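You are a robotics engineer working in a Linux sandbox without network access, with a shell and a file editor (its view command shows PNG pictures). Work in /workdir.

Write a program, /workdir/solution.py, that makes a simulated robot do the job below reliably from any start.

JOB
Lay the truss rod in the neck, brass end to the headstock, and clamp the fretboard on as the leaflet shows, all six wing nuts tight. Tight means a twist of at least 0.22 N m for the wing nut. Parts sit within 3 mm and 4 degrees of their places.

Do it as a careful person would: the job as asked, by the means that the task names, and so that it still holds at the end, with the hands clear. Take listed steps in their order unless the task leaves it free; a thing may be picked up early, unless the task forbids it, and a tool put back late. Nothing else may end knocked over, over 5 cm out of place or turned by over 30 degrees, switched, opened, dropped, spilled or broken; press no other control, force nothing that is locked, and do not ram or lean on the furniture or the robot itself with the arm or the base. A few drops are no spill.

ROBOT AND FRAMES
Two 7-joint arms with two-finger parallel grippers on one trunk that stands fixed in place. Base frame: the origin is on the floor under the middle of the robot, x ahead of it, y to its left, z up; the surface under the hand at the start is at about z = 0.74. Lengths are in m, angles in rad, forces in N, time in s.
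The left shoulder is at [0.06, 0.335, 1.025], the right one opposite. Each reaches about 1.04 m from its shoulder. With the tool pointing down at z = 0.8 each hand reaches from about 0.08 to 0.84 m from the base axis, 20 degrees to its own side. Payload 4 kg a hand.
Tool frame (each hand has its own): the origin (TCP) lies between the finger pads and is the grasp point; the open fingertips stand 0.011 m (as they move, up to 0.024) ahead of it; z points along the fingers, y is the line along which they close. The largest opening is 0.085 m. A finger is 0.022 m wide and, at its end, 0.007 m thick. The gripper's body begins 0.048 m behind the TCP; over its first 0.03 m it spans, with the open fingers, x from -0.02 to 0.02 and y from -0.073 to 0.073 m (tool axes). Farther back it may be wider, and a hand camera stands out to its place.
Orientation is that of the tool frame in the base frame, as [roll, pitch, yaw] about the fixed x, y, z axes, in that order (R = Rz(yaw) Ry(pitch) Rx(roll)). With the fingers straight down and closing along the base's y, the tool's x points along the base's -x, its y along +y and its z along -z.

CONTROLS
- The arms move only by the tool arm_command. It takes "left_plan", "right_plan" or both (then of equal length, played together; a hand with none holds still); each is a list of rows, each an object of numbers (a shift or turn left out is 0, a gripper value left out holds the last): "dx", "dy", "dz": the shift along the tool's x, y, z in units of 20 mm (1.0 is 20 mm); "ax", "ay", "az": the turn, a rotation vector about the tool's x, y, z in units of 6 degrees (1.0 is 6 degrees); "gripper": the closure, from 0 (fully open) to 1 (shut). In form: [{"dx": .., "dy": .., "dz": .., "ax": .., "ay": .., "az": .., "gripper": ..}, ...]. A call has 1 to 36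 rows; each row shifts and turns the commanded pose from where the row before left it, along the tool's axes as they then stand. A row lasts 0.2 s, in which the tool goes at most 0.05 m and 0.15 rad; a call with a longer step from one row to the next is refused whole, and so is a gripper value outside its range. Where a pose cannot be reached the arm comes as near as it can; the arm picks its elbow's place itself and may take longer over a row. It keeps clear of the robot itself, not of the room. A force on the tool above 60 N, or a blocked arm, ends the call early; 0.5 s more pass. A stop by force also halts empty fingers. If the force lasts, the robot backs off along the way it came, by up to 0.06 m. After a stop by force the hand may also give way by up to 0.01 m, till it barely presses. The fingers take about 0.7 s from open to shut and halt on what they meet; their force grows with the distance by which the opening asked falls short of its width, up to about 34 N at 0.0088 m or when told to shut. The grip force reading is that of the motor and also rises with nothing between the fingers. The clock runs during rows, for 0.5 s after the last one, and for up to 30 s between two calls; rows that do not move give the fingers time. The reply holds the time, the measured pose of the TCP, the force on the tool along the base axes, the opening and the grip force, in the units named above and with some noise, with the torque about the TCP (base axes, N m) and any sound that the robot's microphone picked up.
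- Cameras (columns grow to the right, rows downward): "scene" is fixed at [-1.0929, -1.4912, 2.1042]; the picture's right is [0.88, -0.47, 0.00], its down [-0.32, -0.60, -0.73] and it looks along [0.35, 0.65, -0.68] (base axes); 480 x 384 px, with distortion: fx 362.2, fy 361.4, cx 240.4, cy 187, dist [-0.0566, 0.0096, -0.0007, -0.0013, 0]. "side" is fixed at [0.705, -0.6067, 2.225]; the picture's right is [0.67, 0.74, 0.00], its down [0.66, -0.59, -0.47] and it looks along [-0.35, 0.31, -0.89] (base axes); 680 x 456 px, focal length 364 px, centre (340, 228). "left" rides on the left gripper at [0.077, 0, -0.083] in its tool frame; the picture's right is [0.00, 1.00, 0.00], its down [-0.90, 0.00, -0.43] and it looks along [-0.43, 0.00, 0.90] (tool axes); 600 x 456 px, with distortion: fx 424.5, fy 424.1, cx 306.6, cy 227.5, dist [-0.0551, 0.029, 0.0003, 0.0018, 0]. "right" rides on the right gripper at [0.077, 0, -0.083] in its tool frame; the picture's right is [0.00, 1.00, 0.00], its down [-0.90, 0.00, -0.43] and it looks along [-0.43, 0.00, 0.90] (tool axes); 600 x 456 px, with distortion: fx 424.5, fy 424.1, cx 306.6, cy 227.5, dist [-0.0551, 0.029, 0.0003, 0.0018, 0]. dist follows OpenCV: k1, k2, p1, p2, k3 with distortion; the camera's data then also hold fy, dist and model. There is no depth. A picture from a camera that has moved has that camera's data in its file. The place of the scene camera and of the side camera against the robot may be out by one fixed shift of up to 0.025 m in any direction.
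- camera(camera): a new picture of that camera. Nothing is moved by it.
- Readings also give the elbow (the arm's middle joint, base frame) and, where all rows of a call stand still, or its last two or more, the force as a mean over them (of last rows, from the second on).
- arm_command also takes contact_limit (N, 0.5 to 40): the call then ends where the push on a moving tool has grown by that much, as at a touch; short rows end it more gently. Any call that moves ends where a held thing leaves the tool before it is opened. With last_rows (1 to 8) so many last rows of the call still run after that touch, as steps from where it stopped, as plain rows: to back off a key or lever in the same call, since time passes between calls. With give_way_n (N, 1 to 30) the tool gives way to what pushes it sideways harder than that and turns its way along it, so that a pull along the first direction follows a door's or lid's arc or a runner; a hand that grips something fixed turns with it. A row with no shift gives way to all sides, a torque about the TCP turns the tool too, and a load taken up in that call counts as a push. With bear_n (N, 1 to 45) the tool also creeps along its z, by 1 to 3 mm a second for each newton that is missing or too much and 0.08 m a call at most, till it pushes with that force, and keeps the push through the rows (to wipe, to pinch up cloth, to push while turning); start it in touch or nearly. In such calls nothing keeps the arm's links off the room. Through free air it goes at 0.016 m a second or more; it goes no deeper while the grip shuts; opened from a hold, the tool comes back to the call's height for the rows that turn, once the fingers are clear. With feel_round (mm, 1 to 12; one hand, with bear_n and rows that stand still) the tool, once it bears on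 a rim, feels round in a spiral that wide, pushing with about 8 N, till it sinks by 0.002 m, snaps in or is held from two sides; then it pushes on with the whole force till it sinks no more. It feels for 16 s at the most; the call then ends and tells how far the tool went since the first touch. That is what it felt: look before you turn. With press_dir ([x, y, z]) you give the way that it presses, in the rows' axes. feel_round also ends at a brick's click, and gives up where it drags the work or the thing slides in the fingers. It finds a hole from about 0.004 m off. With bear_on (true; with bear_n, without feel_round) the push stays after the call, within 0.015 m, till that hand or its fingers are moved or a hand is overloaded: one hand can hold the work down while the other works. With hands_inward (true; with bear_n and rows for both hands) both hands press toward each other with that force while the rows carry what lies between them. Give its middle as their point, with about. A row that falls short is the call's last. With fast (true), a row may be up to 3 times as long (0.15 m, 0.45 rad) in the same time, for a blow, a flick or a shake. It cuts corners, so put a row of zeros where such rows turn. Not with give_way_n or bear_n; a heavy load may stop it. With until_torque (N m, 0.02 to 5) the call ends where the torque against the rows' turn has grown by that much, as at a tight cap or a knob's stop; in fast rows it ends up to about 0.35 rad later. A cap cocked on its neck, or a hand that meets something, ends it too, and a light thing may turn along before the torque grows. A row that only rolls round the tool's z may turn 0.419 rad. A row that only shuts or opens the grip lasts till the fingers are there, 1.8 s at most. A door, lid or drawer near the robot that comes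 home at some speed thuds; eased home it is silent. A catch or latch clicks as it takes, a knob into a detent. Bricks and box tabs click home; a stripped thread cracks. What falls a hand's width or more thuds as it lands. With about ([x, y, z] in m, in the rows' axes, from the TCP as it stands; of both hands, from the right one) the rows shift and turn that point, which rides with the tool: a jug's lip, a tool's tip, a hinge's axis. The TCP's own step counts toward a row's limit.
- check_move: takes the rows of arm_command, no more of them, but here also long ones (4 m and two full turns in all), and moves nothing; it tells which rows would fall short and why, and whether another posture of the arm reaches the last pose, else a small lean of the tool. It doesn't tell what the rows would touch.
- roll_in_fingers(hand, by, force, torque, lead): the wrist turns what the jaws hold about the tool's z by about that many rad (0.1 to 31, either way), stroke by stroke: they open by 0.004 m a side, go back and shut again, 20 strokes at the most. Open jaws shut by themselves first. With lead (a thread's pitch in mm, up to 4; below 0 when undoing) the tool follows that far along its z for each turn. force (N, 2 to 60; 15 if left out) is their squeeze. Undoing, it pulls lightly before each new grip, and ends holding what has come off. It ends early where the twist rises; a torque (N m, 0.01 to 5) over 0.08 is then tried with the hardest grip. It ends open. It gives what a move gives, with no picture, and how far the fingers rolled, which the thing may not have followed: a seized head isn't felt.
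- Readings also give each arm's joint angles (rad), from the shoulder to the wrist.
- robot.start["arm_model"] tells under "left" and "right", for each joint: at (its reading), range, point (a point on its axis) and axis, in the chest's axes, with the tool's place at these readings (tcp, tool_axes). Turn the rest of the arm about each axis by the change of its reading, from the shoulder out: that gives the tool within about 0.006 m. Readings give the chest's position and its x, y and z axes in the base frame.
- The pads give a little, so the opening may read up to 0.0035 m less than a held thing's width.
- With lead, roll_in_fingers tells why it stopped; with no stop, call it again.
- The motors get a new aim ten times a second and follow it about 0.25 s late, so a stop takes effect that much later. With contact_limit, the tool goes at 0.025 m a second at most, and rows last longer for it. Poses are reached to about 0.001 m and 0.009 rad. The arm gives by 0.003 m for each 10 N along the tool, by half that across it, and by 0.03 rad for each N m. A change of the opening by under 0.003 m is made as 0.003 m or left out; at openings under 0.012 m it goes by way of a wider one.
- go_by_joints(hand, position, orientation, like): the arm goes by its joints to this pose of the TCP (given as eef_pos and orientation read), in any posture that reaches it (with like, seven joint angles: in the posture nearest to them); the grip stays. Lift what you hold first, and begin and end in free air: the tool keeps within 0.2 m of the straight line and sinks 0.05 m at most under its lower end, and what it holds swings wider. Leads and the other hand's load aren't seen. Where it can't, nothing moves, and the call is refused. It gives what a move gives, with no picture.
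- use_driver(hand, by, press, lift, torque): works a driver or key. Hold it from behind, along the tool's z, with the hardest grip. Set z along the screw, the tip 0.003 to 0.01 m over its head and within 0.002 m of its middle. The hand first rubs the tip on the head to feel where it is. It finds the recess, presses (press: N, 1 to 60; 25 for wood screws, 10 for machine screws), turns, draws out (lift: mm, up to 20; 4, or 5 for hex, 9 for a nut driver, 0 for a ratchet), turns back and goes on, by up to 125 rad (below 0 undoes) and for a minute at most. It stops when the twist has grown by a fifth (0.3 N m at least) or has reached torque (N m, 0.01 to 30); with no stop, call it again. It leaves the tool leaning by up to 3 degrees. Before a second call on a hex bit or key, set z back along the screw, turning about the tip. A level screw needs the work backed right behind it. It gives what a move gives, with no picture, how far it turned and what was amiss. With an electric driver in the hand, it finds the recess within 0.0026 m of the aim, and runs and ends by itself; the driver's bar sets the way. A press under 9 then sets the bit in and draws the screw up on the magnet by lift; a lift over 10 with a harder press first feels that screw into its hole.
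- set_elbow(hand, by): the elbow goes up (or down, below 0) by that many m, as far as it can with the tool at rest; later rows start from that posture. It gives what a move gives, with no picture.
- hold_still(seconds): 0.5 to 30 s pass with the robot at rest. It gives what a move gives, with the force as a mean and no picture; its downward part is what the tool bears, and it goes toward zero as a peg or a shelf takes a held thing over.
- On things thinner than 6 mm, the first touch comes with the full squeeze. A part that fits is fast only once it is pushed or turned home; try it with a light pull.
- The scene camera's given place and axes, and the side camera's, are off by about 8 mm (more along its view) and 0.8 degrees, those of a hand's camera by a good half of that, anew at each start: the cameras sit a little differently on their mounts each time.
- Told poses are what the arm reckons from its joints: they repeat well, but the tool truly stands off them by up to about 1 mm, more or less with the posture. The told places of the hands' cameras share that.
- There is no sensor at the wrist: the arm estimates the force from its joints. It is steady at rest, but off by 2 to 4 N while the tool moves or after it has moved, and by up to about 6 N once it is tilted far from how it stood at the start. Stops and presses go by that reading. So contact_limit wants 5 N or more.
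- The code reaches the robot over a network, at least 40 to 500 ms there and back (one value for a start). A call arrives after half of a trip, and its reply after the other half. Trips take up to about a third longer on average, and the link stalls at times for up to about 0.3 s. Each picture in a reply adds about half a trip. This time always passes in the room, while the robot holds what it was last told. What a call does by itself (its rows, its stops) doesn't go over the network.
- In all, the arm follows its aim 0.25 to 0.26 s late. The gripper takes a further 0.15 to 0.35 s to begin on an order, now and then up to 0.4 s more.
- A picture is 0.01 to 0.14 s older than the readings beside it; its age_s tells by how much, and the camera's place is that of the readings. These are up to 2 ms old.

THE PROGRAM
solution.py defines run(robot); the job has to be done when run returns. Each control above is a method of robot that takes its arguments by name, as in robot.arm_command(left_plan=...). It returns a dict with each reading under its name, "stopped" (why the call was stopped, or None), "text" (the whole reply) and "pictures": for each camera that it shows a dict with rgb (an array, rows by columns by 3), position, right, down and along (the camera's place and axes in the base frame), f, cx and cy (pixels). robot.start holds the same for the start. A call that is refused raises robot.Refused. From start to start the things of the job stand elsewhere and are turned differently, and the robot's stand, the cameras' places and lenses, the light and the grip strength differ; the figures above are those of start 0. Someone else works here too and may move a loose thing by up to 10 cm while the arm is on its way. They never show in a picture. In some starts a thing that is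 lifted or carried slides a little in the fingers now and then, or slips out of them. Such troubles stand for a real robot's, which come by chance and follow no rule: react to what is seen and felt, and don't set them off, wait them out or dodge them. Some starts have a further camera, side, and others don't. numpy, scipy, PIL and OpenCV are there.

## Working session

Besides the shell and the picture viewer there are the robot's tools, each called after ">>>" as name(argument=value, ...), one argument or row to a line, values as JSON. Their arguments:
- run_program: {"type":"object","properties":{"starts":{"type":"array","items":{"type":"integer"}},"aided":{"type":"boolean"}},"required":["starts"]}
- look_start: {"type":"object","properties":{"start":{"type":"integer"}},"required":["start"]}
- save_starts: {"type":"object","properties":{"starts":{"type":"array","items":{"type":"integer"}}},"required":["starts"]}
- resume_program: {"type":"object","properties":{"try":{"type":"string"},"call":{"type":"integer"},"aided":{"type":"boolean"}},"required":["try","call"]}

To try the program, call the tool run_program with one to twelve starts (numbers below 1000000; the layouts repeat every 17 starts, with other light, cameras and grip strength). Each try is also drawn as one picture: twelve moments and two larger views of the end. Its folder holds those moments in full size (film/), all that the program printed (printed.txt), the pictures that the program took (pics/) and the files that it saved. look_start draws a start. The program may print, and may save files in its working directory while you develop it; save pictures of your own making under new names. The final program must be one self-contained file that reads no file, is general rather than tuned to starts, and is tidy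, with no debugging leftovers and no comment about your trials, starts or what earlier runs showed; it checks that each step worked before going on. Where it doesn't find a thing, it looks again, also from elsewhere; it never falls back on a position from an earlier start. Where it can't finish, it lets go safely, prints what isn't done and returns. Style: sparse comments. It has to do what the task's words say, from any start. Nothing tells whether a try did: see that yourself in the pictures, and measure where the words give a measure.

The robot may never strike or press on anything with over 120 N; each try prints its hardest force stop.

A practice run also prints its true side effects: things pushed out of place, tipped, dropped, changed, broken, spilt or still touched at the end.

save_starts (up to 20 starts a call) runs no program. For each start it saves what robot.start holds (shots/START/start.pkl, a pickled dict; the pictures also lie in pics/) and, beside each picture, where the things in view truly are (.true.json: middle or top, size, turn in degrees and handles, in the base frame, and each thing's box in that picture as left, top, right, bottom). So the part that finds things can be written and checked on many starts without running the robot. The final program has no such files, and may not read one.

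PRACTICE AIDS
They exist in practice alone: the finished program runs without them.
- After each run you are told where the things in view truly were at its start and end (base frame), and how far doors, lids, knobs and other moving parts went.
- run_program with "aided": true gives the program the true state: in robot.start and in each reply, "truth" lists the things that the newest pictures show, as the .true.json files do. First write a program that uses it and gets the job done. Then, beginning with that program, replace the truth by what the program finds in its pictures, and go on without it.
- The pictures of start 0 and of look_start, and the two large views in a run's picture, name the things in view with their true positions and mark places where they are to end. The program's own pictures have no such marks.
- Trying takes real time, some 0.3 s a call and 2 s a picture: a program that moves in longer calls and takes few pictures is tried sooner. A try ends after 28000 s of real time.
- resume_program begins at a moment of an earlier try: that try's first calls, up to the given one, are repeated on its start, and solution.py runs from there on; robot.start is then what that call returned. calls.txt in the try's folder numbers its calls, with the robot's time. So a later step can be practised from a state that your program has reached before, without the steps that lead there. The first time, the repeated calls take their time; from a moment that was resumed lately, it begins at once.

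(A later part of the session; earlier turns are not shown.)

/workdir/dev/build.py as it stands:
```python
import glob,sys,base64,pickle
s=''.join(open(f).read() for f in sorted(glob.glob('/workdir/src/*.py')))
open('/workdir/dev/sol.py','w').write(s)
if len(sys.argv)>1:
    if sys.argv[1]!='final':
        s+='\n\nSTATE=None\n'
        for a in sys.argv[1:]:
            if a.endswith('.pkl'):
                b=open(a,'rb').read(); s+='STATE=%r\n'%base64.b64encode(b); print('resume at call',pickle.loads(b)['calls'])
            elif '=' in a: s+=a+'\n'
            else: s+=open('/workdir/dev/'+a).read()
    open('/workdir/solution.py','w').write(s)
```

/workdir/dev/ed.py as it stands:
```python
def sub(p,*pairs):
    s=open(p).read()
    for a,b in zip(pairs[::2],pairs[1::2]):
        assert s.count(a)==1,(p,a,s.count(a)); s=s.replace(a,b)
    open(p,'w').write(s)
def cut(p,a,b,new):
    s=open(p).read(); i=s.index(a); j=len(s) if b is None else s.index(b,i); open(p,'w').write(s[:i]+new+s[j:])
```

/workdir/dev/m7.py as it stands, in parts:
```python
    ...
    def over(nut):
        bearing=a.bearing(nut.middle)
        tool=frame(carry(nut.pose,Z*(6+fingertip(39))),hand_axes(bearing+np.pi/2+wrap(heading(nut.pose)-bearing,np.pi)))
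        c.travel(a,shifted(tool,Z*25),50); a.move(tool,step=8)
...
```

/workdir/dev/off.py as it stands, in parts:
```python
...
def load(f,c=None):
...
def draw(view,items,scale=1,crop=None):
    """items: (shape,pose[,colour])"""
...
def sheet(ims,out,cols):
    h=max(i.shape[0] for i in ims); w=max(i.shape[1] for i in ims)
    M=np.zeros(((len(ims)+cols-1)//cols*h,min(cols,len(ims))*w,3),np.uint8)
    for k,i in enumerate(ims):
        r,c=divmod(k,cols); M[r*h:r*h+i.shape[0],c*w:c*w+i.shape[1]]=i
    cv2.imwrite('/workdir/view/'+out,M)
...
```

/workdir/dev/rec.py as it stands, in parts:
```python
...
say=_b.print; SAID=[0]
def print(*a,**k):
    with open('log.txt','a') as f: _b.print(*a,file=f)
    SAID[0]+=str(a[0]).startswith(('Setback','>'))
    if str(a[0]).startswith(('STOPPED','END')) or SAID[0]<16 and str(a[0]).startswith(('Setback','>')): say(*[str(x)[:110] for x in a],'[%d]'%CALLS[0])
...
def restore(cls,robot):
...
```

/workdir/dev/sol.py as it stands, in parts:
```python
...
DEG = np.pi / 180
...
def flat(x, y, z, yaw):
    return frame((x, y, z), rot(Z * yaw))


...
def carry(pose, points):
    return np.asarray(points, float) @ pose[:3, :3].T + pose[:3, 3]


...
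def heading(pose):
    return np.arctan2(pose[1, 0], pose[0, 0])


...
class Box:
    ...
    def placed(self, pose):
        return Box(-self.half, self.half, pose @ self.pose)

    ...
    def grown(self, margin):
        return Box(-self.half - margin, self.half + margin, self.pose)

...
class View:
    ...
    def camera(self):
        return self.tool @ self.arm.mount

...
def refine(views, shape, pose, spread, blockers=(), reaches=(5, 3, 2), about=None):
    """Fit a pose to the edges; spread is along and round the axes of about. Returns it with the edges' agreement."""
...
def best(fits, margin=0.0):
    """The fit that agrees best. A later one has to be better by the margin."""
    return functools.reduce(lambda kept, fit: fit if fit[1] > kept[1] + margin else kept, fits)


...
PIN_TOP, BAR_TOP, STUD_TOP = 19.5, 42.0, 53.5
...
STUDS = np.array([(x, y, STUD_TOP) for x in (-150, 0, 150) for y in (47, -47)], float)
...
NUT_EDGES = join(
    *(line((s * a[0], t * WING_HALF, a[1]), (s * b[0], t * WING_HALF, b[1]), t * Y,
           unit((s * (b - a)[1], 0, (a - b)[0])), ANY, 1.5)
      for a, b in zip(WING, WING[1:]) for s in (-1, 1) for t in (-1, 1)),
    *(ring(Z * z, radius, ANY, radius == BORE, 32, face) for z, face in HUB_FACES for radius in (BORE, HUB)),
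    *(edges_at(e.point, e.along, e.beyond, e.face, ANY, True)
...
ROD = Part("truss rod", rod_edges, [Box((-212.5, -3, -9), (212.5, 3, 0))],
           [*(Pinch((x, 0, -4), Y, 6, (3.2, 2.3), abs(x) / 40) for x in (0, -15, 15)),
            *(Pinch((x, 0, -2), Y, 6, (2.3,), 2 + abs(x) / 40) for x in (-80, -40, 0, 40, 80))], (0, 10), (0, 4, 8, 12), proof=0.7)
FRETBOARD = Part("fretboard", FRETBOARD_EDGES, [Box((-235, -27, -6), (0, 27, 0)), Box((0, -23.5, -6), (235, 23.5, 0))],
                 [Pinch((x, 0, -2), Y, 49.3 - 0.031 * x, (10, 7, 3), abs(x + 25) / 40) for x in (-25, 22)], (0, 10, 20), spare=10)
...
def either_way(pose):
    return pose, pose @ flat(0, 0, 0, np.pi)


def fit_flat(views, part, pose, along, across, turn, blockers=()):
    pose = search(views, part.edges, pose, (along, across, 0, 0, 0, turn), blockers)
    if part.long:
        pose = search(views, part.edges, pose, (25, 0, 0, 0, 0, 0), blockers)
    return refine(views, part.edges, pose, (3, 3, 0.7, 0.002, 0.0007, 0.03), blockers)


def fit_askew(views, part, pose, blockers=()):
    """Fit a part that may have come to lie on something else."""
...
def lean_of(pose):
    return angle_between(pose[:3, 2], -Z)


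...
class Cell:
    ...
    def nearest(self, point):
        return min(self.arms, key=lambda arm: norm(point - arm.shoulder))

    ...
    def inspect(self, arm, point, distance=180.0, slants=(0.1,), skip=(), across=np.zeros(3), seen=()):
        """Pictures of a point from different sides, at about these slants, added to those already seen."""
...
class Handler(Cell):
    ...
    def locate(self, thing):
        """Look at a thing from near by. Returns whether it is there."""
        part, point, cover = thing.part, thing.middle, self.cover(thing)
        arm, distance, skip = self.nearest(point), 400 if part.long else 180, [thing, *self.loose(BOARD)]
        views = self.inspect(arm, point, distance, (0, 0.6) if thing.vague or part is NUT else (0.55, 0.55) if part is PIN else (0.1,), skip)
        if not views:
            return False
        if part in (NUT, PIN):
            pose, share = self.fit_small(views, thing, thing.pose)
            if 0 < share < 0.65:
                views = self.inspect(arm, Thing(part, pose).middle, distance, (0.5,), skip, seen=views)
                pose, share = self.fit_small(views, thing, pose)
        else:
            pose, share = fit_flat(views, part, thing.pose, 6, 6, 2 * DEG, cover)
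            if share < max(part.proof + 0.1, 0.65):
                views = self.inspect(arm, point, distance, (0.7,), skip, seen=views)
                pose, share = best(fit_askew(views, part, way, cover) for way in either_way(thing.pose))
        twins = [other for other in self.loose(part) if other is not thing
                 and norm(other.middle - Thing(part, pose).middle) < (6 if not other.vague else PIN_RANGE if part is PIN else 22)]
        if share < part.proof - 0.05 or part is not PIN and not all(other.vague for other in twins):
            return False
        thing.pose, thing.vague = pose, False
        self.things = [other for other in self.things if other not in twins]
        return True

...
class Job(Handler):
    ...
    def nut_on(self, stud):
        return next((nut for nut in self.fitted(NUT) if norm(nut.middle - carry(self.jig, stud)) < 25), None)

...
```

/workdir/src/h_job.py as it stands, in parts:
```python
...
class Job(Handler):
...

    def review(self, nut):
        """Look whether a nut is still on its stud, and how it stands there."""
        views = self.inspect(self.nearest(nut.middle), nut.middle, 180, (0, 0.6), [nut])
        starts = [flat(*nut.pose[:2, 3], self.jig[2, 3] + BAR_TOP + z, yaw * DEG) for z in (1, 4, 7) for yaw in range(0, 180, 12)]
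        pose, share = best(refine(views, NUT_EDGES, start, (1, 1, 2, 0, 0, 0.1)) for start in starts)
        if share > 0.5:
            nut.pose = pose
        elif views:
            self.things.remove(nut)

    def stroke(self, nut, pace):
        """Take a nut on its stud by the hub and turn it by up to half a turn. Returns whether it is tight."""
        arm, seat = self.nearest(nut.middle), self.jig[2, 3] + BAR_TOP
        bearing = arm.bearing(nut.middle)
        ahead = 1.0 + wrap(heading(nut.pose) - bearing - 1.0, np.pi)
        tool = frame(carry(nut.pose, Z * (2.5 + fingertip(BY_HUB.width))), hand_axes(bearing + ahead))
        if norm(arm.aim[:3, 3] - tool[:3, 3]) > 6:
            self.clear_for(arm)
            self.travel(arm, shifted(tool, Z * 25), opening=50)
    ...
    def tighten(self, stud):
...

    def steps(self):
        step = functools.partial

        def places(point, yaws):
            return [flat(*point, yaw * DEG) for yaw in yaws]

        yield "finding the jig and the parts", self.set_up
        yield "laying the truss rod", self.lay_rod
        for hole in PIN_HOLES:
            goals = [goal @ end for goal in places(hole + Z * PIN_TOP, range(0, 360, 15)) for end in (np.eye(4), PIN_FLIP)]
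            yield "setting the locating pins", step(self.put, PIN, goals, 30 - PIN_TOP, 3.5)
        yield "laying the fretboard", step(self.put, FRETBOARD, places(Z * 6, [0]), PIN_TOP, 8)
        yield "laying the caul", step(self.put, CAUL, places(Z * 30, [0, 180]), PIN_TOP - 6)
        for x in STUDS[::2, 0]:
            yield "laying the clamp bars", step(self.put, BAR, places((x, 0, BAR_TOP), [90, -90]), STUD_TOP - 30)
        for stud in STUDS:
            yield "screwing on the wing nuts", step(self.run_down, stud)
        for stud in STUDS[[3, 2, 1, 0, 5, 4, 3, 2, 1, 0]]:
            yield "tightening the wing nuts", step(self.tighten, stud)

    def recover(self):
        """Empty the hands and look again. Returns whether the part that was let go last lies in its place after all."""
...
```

```bash
cd /workdir && ls runs/062_start15/v00* | tr '\n' ' ' | sed 's/runs\/062_start15\///g'; cat > dev/t77.py <<'E'
from off import *
run='runs/062_start15/'
import os
calls=[k for k in range(55,175) if os.path.exists(run+'v%04d.pkl'%k)]
ims=[]
for k in calls:
    c,vs,d=load(run+'v%04d.pkl'%k); v=vs[0]
    if v.arm.name!='left': continue
    rod=[p for n,p,f in d['things'] if n=='truss rod']
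    if not rod: continue
    cover=[b.placed(p).grown(-1.5) for n,p,f in d['things'] if n=='fretboard' for b in FRETBOARD.boxes]
    pose,share=fit_flat(vs,ROD,rod[0],6,6,2*DEG,cover)
    print(k,'cam',v.camera[:3,3].round(),'yaw %.0f lean %.0f'%(heading(v.tool)/DEG,lean_of(v.tool)/DEG),'share %.2f'%share,pose[:3,3].round(1),'%.2f'%(heading(pose)/DEG))
    if k<62: ims.append(draw(v,[(ROD.edges,pose)],1.5))
sheet(ims,'a.png',2)
E
python3 dev/t77.py
```

```text
v0005.pkl v0008.pkl v0013.pkl v0016.pkl v0019.pkl v0022.pkl v0025.pkl v0028.pkl v0031.pkl v0034.pkl v0039.pkl v0042.pkl v0045.pkl v0048.pkl v0051.pkl v0054.pkl v0058.pkl v0061.pkl v0064.pkl v0067.pkl v0070.pkl v0073.pkl v0078.pkl v0081.pkl v0084.pkl v0087.pkl v0092.pkl v0095.pkl v0098.pkl 58 cam [ 730.  185. 1146.] yaw 61 lean 34 share 0.77 [764.8 238.4 749. ] 90.13
61 cam [ 681.  501. 1043.] yaw 106 lean 17 share 0.40 [763.  237.5 748.5] 90.03
64 cam [ 530.   57. 1151.] yaw -31 lean 6 share 0.00 [764.1 236.6 748.5] 90.07
67 cam [ 803.  121. 1175.] yaw -16 lean 20 share 1.00 [762.7 236.2 748.3] 90.24
70 cam [ 802.  471. 1175.] yaw 10 lean 20 share 1.00 [763.1 235.4 748.5] 90.26
73 cam [ 539.  515. 1151.] yaw 20 lean 6 share 0.00 [764.1 236.6 748.5] 90.07
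92 cam [ 823.  231. 1147.] yaw -8 lean 17 share 0.77 [762.2 236.1 748.1] 90.23
95 cam [ 680.  501. 1043.] yaw 106 lean 18 share 0.40 [762.9 237.4 748.4] 90.09
98 cam [ 689.  304. 1277.] yaw -3 lean 26 share 1.00 [763.8 236.4 748.3] 90.15
101 cam [ 588.  282. 1236.] yaw -6 lean 3 share 0.00 [762.7 236.1 748.5] 90.10
114 cam [ 824.  232. 1147.] yaw -8 lean 17 share 0.77 [762.  235.8 748.1] 90.25
117 cam [ 680.  502. 1043.] yaw 107 lean 17 share 0.40 [762.  237.5 748.3] 90.24
120 cam [ 529.   58. 1151.] yaw -31 lean 6 share 0.00 [763.7 236.4 748.5] 90.07
123 cam [ 803.  122. 1174.] yaw -16 lean 20 share 1.00 [762.5 236.2 748.4] 90.23
126 cam [ 802.  471. 1174.] yaw 10 lean 20 share 1.00 [763.  235.2 748.5] 90.20
129 cam [ 539.  516. 1150.] yaw 20 lean 6 share 0.00 [763.7 236.4 748.5] 90.07
148 cam [ 823.  232. 1147.] yaw -8 lean 17 share 0.69 [762.3 235.8 748.2] 90.22
151 cam [ 681.  501. 1042.] yaw 106 lean 17 share 0.40 [762.8 237.4 748.5] 89.96
154 cam [ 689.  304. 1277.] yaw -3 lean 26 share 1.00 [764.3 236.3 748.3] 90.13
157 cam [ 587.  282. 1235.] yaw -7 lean 3 share 0.00 [762.5 236.1 748.5] 90.07
170 cam [ 824.  231. 1147.] yaw -8 lean 17 share 0.77 [762.4 235.8 748.1] 90.21
173 cam [ 617.   -0. 1042.] yaw -122 lean 18 share 0.52 [762.9 237.8 748.7] 90.12
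```

View /workdir/view/a.png

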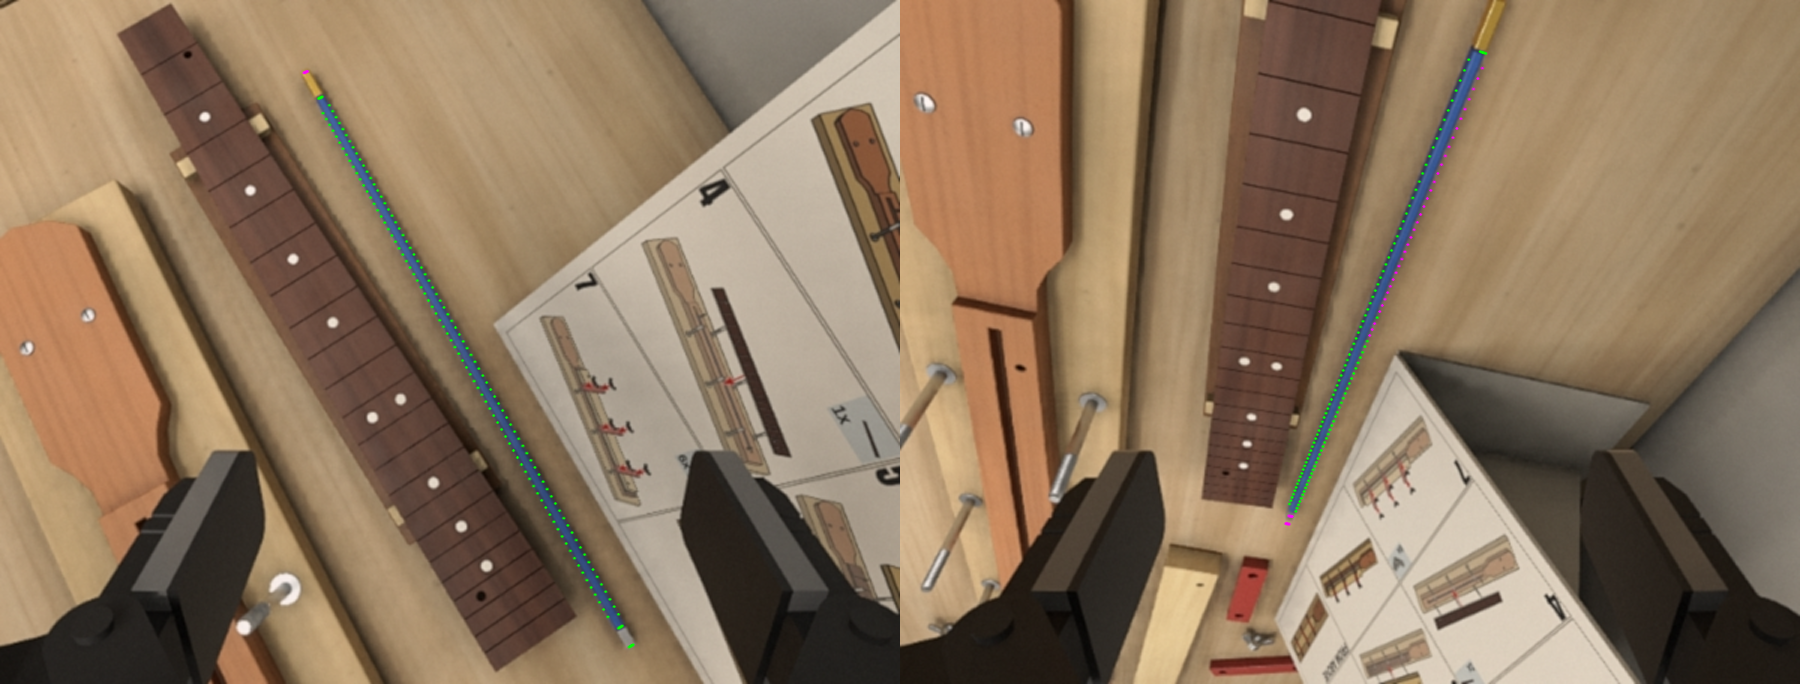

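```bash
cd /workdir && python3 - <<'E'
import sys; sys.path.insert(0,'dev')
from ed import *
sub('src/g_handle.py','''                pose, share = best(fit_askew(views, part, way, cover) for way in either_way(thing.pose))
''','''                askew = best(fit_askew(views, part, way, cover) for way in either_way(thing.pose))
                pose, share = best([askew, (pose, share)], 0.2)
''')
E
python3 dev/build.py; cat runs/062_start*/log.txt | grep -E "locate|Setback|vetoed|unwound|stopped|^>" | sed -E 's/\[[0-9]+\]//; s/at \[.*//; s/ +/ /g' | cut -c1-110 | sed -E 's/share 0\.([0-9])[0-9]/share 0.\1x/' | sort | uniq -c | sort -rn | head -50; awk 'length>120' dev/sol.py | wc -l; awk 'length>130' dev/sol.py | wc -l
```

```text
      8 Setback: the wing nut slipped out of the fingers.
      8  locate wing nut True share 0.6x 
      6  stopped: stopped in row 5 (right hand): the held thing left the tool; the commanded pose is now the measured 
      4 Setback: the truss rod is not where it was.
      3 Setback: the wing nut has moved.
      3  stopped: stopped in row 2 (left hand): it sank and bears again, or is held from two sides; the commanded pose
      3  locate wing nut True share 0.8x 
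      3  locate truss rod False share 0.3x 
      2  locate wing nut True share 0.7x 
      2  locate clamp bar True share 0.6x 
      1 Setback: the wing nut is not where it was.
      1 Setback: the right hand was stopped on its way: the arm fell short.
      1 Setback: the pin slipped out of the fingers.
      1 Setback: the jaws closed to 0 mm on the wing nut.
      1 Setback: the clamp bar is not where it was.
      1 Setback: the clamp bar has moved.
      1 Setback: no loose wing nut is to be seen.
      1 > SOUND ['heard: thud']
      1  vetoed: left (row 29: the arm would meet the other arm; short by 0.021 m and 0.105 rad; no clear posture reac
      1  unwound right [-0.47 0.35 0.13 1.62 -0.05 1.17 0.11] -> [-0.07 0.15 -0.06 1.89 -0.02 0.26 0.04] 
      1  unwound right [ 0.86 0.99 0.41 2.01 -2.07 1.24 2.77] -> [ 0.01 0.15 0.04 1.9 -0.08 0.25 0.09] 
      1  unwound right [ 0.58 0.66 -0.42 1.83 -1.72 -0.76 1.14] -> [-0.01 0.15 0.01 1.9 -0.04 0.26 0.05] 
      1  unwound left [-0.14 0.38 0.59 1.63 -0.23 1.2 0.28] -> [-0.04 0.15 -0.03 1.89 -0.05 0.26 0.06] 
      1  unwound left [ 0.26 0.64 1.37 1.64 -0.64 1.39 0.7 ] -> [-0. 0.15 0.02 1.89 -0.06 0.26 0.06] 
      1  stopped: stopped in row 3 (right hand): the held thing left the tool; the commanded pose is now the measured 
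      1  stopped: stopped in row 19 (right hand): the held thing left the tool; the commanded pose is now the measured
      1  stopped: stopped in row 18 (right hand): the held thing left the tool; the commanded pose is now the measured
      1  stopped: stopped in row 12 (left hand): the held thing left the tool; the commanded pose is now the measured 
      1  stopped: stopped in row 12 (left hand): the force on the tool changed by as much as was asked; the commanded 
      1  locate wing nut True share 0.9x 
      1  locate wing nut False share 0.0x 
      1  locate truss rod True share 0.4x 
      1  locate truss rod False share 0.4x 
      1  locate pin True share 0.8x 
      1  locate pin True share 0.6x 
      1  locate clamp bar False share 0.0x 
48
13
```

View /workdir/runs/062_start64/film.png

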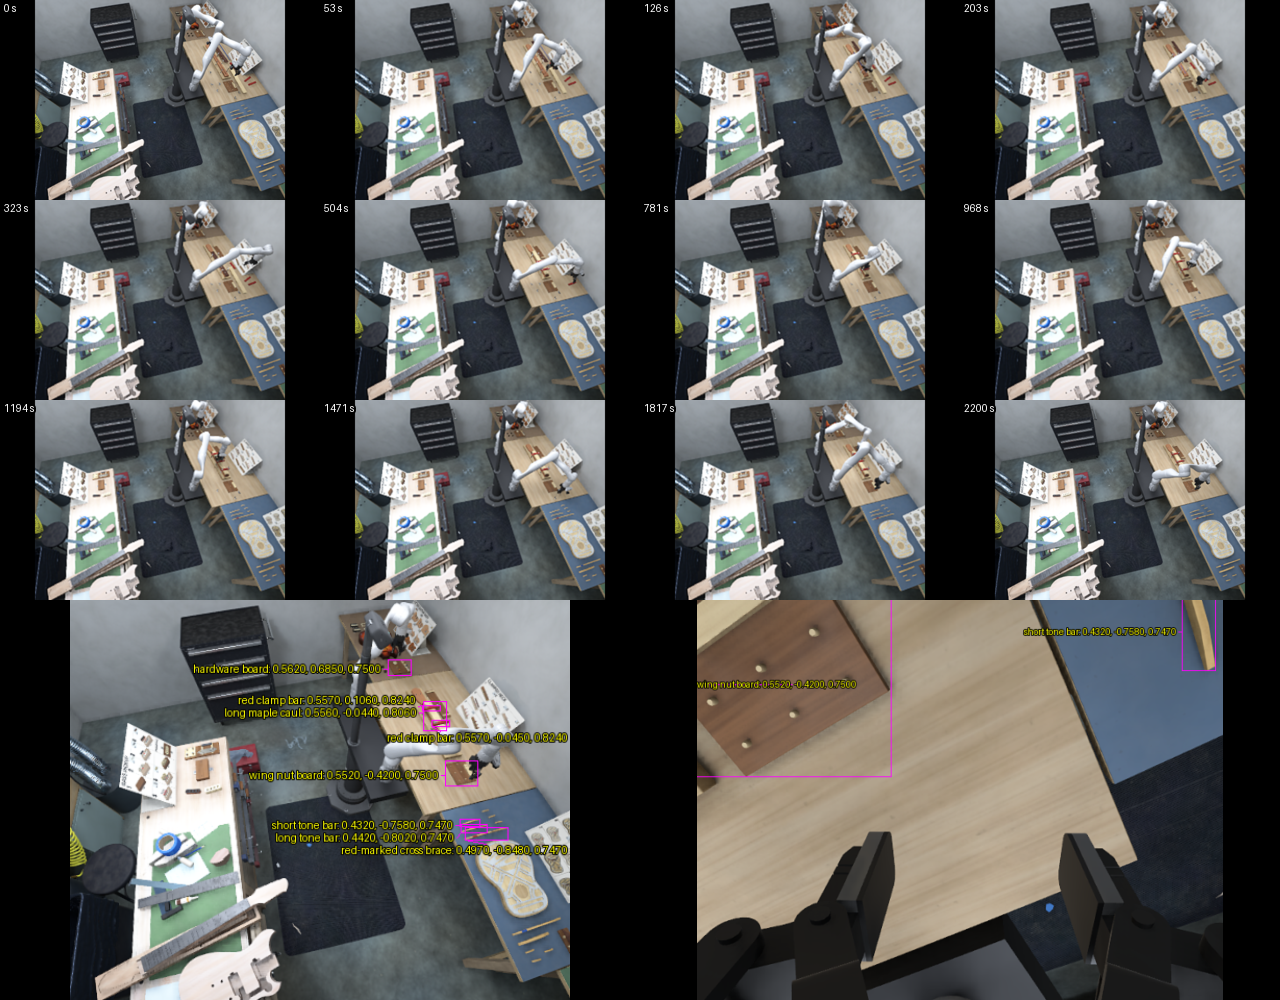

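```bash
cd /workdir && cat > dev/x8.py <<'E'
def run(robot):
    job=restore(Job,robot)
    middle=carry(job.jig,Z*BAR_TOP)
    for dist,sl,ac in ((330,0.1,0),(330,0.45,1)):
        views=job.inspect(job.nearest(middle),middle,dist,(sl,),job.things,job.jig[:3,0]*ac)
        out=[]
        for stud in STUDS:
            top=carry(job.jig,stud); t0=_time.process_time()
            starts=[flat(*top[:2],job.jig[2,3]+BAR_TOP+z,yaw*DEG) for z in (1,4,7) for yaw in range(0,180,12)]
            pose,share=best(refine(views,NUT_EDGES,s,(1,1,2,0,0,.1)) for s in starts)
            out.append('%s %.2f z%.1f'%('N' if job.nut_on(stud) else '-',share,pose[2,3]-job.jig[2,3]-BAR_TOP))
        say(CALLS[0],out,'%.1f'%(_time.process_time()-t0))
E
python3 dev/build.py rec.py runs/062_start64/ck_11.pkl x8.py
```

```text
resume at call 559
```

>>> resume_program(
  try="062_start64",
  call=559,
)

```text
start 64: the program ran to its end; ended at 1263 s after 6 calls; force stops 0; side effects: none; picture: runs/063_start64/film.png
truly, at the start (base frame, m): blue truss rod middle [0.774, 0.214, 0.745], turned -91.0 degrees; slotted rosewood fretboard middle [0.687, 0.204, 0.76], turned -89.0 degrees; long maple caul middle [0.69, -0.348, 0.752], turned -92.0 degrees; brass locating pin middle [0.6, -0.392, 0.766], turned -90.0 degrees; brass locating pin middle [0.6, -0.448, 0.766], turned -90.0 degrees; red clamp bar middle [0.758, -0.104, 0.746], turned 6.0 degrees; red clamp bar middle [0.842, -0.372, 0.746], turned 112.0 degrees; red clamp bar middle [0.866, -0.452, 0.746], turned 98.0 degrees; wing nut middle [0.386, -0.14, 0.748], turned -92.0 degrees; wing nut middle [0.528, -0.597, 0.748], turned 76.0 degrees; wing nut middle [0.426, -0.353, 0.748], turned -110.0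 degrees; wing nut middle [0.616, -0.537, 0.748], turned 95.0 degrees; wing nut board middle [0.552, -0.42, 0.75], turned -90.0 degrees; neck clamping jig middle [0.557, 0.04, 0.79], turned -90.0 degrees
truly, at the end (base frame, m): blue truss rod middle [0.556, -0.035, 0.783], turned -90.0 degrees; slotted rosewood fretboard middle [0.557, -0.045, 0.791], turned -90.0 degrees; long maple caul middle [0.556, -0.044, 0.806], turned -90.0 degrees; red clamp bar middle [0.557, -0.194, 0.824], turned -90.0 degrees; red clamp bar middle [0.557, -0.045, 0.824], turned 90.0 degrees; red clamp bar middle [0.557, 0.106, 0.824], turned 90.0 degrees; wing nut middle [0.603, -0.195, 0.841], turned -100.0 degrees; wing nut middle [0.509, -0.044, 0.841], turned -83.0 degrees; wing nut middle [0.352, -0.441, 0.748], turned 60.0 degrees; neck clamping jig middle [0.556, 0.041, 0.79], turned -90.0 degrees; hardware board middle [0.562, 0.685, 0.75], turned -90.0 degrees; leaflet middle [0.897, -0.085, 0.873], turned -90.0 degrees; fretboard rest middle [0.687, 0.204, 0.748], turned -89.0 degrees
562 ['N 0.92 z2.9', 'N 0.88 z0.6', 'N 0.84 z6.3', '- 0.43 z7.4', '- 0.38 z-0.3', '- 0.51 z-0.4'] 0.4
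565 ['N 0.00 z1.0', 'N 0.81 z1.9', 'N 0.81 z0.9', '- 0.31 z5.1', '- 0.43 z0.8', '- 0.38 z2.1'] 0.4
```

```bash
cd /workdir && python3 - <<'E'
import sys; sys.path.insert(0,'dev')
from ed import *
cut('src/h_job.py','    def review(self','    def stroke','''    def fit_on_stud(self, views, nut):
        seat = self.jig[2, 3] + BAR_TOP
        starts = [flat(*nut.pose[:2, 3], seat + z, yaw * DEG) for z in (1, 4, 7) for yaw in range(0, 180, 12)]
        return best(refine(views, NUT_EDGES, start, (1, 1, 2, 0, 0, 0.1)) for start in starts)

    def review(self, nut):
        """Look whether a nut is still on its stud, and how it stands there."""
        views = self.inspect(self.nearest(nut.middle), nut.middle, 180, (0, 0.6), [nut])
        pose, share = self.fit_on_stud(views, nut)
        if share > 0.5:
            nut.pose = pose
        elif views:
            self.things.remove(nut)

''')
sub('src/h_job.py','''    def steps(self):
''','''    def check_clamp(self):
        """Look the clamp over. A nut that is not plainly seen on its stud is tried again by hand."""
        middle = carry(self.jig, Z * BAR_TOP)
        views = self.inspect(self.nearest(middle), middle, 350, skip=self.things)
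        for stud in STUDS:
            nut = self.nut_on(stud)
            if not nut or self.fit_on_stud(views, nut)[1] < 0.65:
                self.tighten(stud)

    def steps(self):
''','''            yield "tightening the wing nuts", step(self.tighten, stud)
''','''            yield "tightening the wing nuts", step(self.tighten, stud)
        yield "checking the clamp", self.check_clamp
''')
E
python3 dev/build.py; grep -nE '.{121,}' src/*.py
```

```text
src/b_views.py:141:    """How strongly a picture shows a shape's edges near where a pose puts them. Without a pose the shape is the hand's."""
src/b_views.py:267:    return min(agree.sum() / max(len(agree), 20), *((agree[kind].sum() + 2) / (kind.sum() + 2) for kind in (along, ~along)))
src/c_parts.py:105:Pinch = namedtuple("Pinch", "point axis width depths cost skews slope grazes play shifts", defaults=(0, (0,), 0.6, False, 5, (0,)))
src/c_parts.py:126:            *(Pinch((x, 0, -2), Y, 6, (2.3,), 2 + abs(x) / 40) for x in (-80, -40, 0, 40, 80))], (0, 10), (0, 4, 8, 12), proof=0.7)
src/c_parts.py:128:                 [Pinch((x, 0, -2), Y, 49.3 - 0.031 * x, (10, 7, 3), abs(x + 25) / 40) for x in (-25, 22)], (0, 10, 20), spare=10)
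src/c_parts.py:132:           [Pinch((x, 0, -3), Y, 25, (7.3, 6.3, 5), abs(x) / 40, (0, 15, 30, 45, 55)) for x in (0, -18, 18)], range(0, 51, 10), (0, 5))
src/c_parts.py:141:                                        *(Box((x - 3, y - 3, 0), (x + 3, y + 3, 12)) for x in (-57.5, 0, 57.5) for y in (2, 46))])
src/c_parts.py:144:           *(Pinch((0, 0, 13), rot(Z * roll * DEG) @ X, 37.5, (7.1, 6.6), 0.3, slope=0.17, grazes=True) for roll in (-20, 20))]
src/c_parts.py:146:NUT = Part("wing nut", NUT_EDGES, [Box((-7.5, -7.5, 0), (7.5, 7.5, 10)), Box((-19.5, -1.6, 9), (19.5, 1.6, 21)), Box((-14, -1.6, 3), (14, 1.6, 9))],
src/d_find.py:18:        self.points = np.stack(np.meshgrid(np.arange(200, 1020, step), np.arange(-800, 800, step), z, indexing="ij"), -1)[:, :, 0]
src/d_find.py:148:            if areas[0] < pixels * scale ** 2 < areas[1] and max(wide, high) * scale < 75 and above(bench.grown(-6), point):
src/d_find.py:171:    slopes = np.float32(axes.transpose(0, 2, 1) @ (view.project(middle + np.eye(3)) - view.project(middle - np.eye(3))) / 2)
src/d_find.py:197:        scores = sum(nut_scores(view, cv2.GaussianBlur(seen, (0, 0), 0.7 + 2.3 * width), places, axes) for view, seen in zip(views, maps))
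src/d_find.py:300:        found, share = refine(views, part.edges, start, (3, 3, 5, 0.03 + abs(roll) / 3, 6 / lever, 3 / lever), blockers, (8, 5, 3, 2))
src/e_arm.py:11:    """Fingers down with the camera on the side of that heading, then leaning toward a heading (the same if left out)."""
src/e_arm.py:41:        return frame(self.reading("eef_pos") * 1000, Rotation.from_euler("xyz", self.reading("orientation")).as_matrix())
src/e_arm.py:114:        return [dict(zip(("dx", "dy", "dz", "ax", "ay", "az"), np.r_[step[:3, 3] / 20, rotvec(step) / (6 * DEG)].tolist()))
src/e_arm.py:188:            self.play([nudged(goal, np.r_[0, 0, 0, np.cos(2.4 * k), np.sin(2.4 * k), 0.5 * np.cos(1.5 * k)] * 0.35 * DEG)] * 2)
src/e_arm.py:196:        count, pivot = int(np.ceil(abs(angle) / pace)), frame(self.aim[:3, 3] if centre is None else centre, self.aim[:3, :3])
src/f_cell.py:52:        return Obstacles(self.boxes(skip) + [box.grown(12) for box in other.boxes] + (other.load.boxes if other.load else []))
src/f_cell.py:83:        """Bring an arm back into its plain posture, by way of a pose in which shoulder and wrist are nearly straight."""
src/f_cell.py:157:                poses = arm.view_poses((x, y * arm.side, self.level), distance, (0,), slant + np.array([0, -0.1, 0.1, -0.2, 0.2]))
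src/f_cell.py:192:                                               (outer, 330, 0, 0.45), (outer, 200, -0.6, 0.1), (outer, 220, -1.8, 0.45)):
src/f_cell.py:201:            fits = [(view, *refine([view], NECK, search([view], NECK, self.jig, (24, 16, 0, 0, 0, 0.026)), (5, 5, 5, 0.01, 0.01, 0.02)))
src/f_cell.py:224:            x = solve(misses, np.concatenate([t.weight for t in neck] + [0.3 * t.weight for t in fingers]), spread, scale, x, 2)
src/f_cell.py:247:            self.things += known or [Thing(PIN, board.pose @ frame(top)) for board in self.loose(BOARD) for top in BOARD_PINS]
src/f_cell.py:248:        hidden += [box.grown(2) for thing in self.things if thing.fitted or thing.part in (ROD, PIN) for box in thing.boxes]
src/f_cell.py:249:        for part, count, likeness, height, areas in ((NUT, 6, steel_like, 11, (100, 900)), (PIN, 2, brass_like, 30, (15, 260))):
src/g_handle.py:29:            for (rank, depth), skew, shift in itertools.product(enumerate(pinch.depths), both_ways(pinch.skews), pinch.shifts):
src/g_handle.py:40:                cost = pinch.cost + 0.4 * rank + abs(lean) + 3 * abs(skew) + 4 * abs(roll) + 2 * abs(axis[2]) + abs(shift) / 8
src/g_handle.py:42:                yield Grip(cost, pinch, turned, lined_up(inv(frame(place, axes)) @ thing.pose, pinch), min(opening, OPEN))
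src/g_handle.py:54:        a, b = min(pairs, key=lambda pair: norm(np.cross(pair[1] - pair[0], axis)) - 2 * min(pair[0][2], pair[1][2], floor + 8))
src/g_handle.py:93:                    and all(with_it.gap(wide, shifted(grip.pose, way * k / 8), 2) > min(0.9 * k, 1.9) for k in range(1, 9))]
src/g_handle.py:123:        views = self.inspect(arm, point, distance, (0, 0.6) if thing.vague or part is NUT else (0.55, 0.55) if part is PIN else (0.1,), skip)
src/g_handle.py:138:                 and norm(other.middle - Thing(part, pose).middle) < (6 if not other.vague else PIN_RANGE if part is PIN else 22)]
src/g_handle.py:156:        pose, share = best((refine(views, part.edges, start, (1, 1, 0.3, 0, 0, 0.02), cover, (6, 3, 2), middle) for start in starts), 0.15)
src/g_handle.py:193:        """Find how a load lies in the hand. The other hand looks as well if it is long or has slid. Returns how far it has."""
src/g_handle.py:247:        spots = np.array([(self.jig[0, 3] - x, y, self.level) for x in range(120, 221, 20) for y in range(-300, 301, 25)])
src/g_handle.py:279:        return [other for other in self.things if other is thing or thing.part is BOARD and above(thing.boxes[0], other.middle)]
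src/g_handle.py:317:                    and all(around.gap(hand, pose, 2) > 1.2 for pose in [*arm.line(start, end, 8), shifted(end, Z * 20)])):
src/g_handle.py:342:            if with_it.gap(hand, shifted(start, Z * 5)) > 3 and all(arm.reaches(pose) and around.gap(hand, pose) > 2 for pose in poses):
src/g_handle.py:366:        if any(self.set_aside(other, other is not thing) for other in [thing, *near] if other is thing or other.part in (NUT, BAR)):
src/g_handle.py:370:        return any(self.drag(other, thing) for other in self.neighbours(thing, 18) if other.part in (BOARD, CAUL)) or self.push_clear(thing)
src/g_handle.py:379:            on_top = [other for other in self.neighbours(thing, 2) if other.middle[2] > thing.middle[2] + 8 and thing.part is not PIN]
src/g_handle.py:383:            if not (any(self.set_aside(other, True) for other in on_top if other.part is not BOARD) or self.make_room(thing)):
src/h_job.py:100:        self.take(nut, self.prepare(nut, lambda: tilt_of(nut.pose) < 0.1 and self.plan(nut, goals, [BY_HUB], [arm], DEG)))
src/h_job.py:212:            goals = [goal @ end for goal in places(hole + Z * PIN_TOP, range(0, 360, 15)) for end in (np.eye(4), PIN_FLIP)]
```

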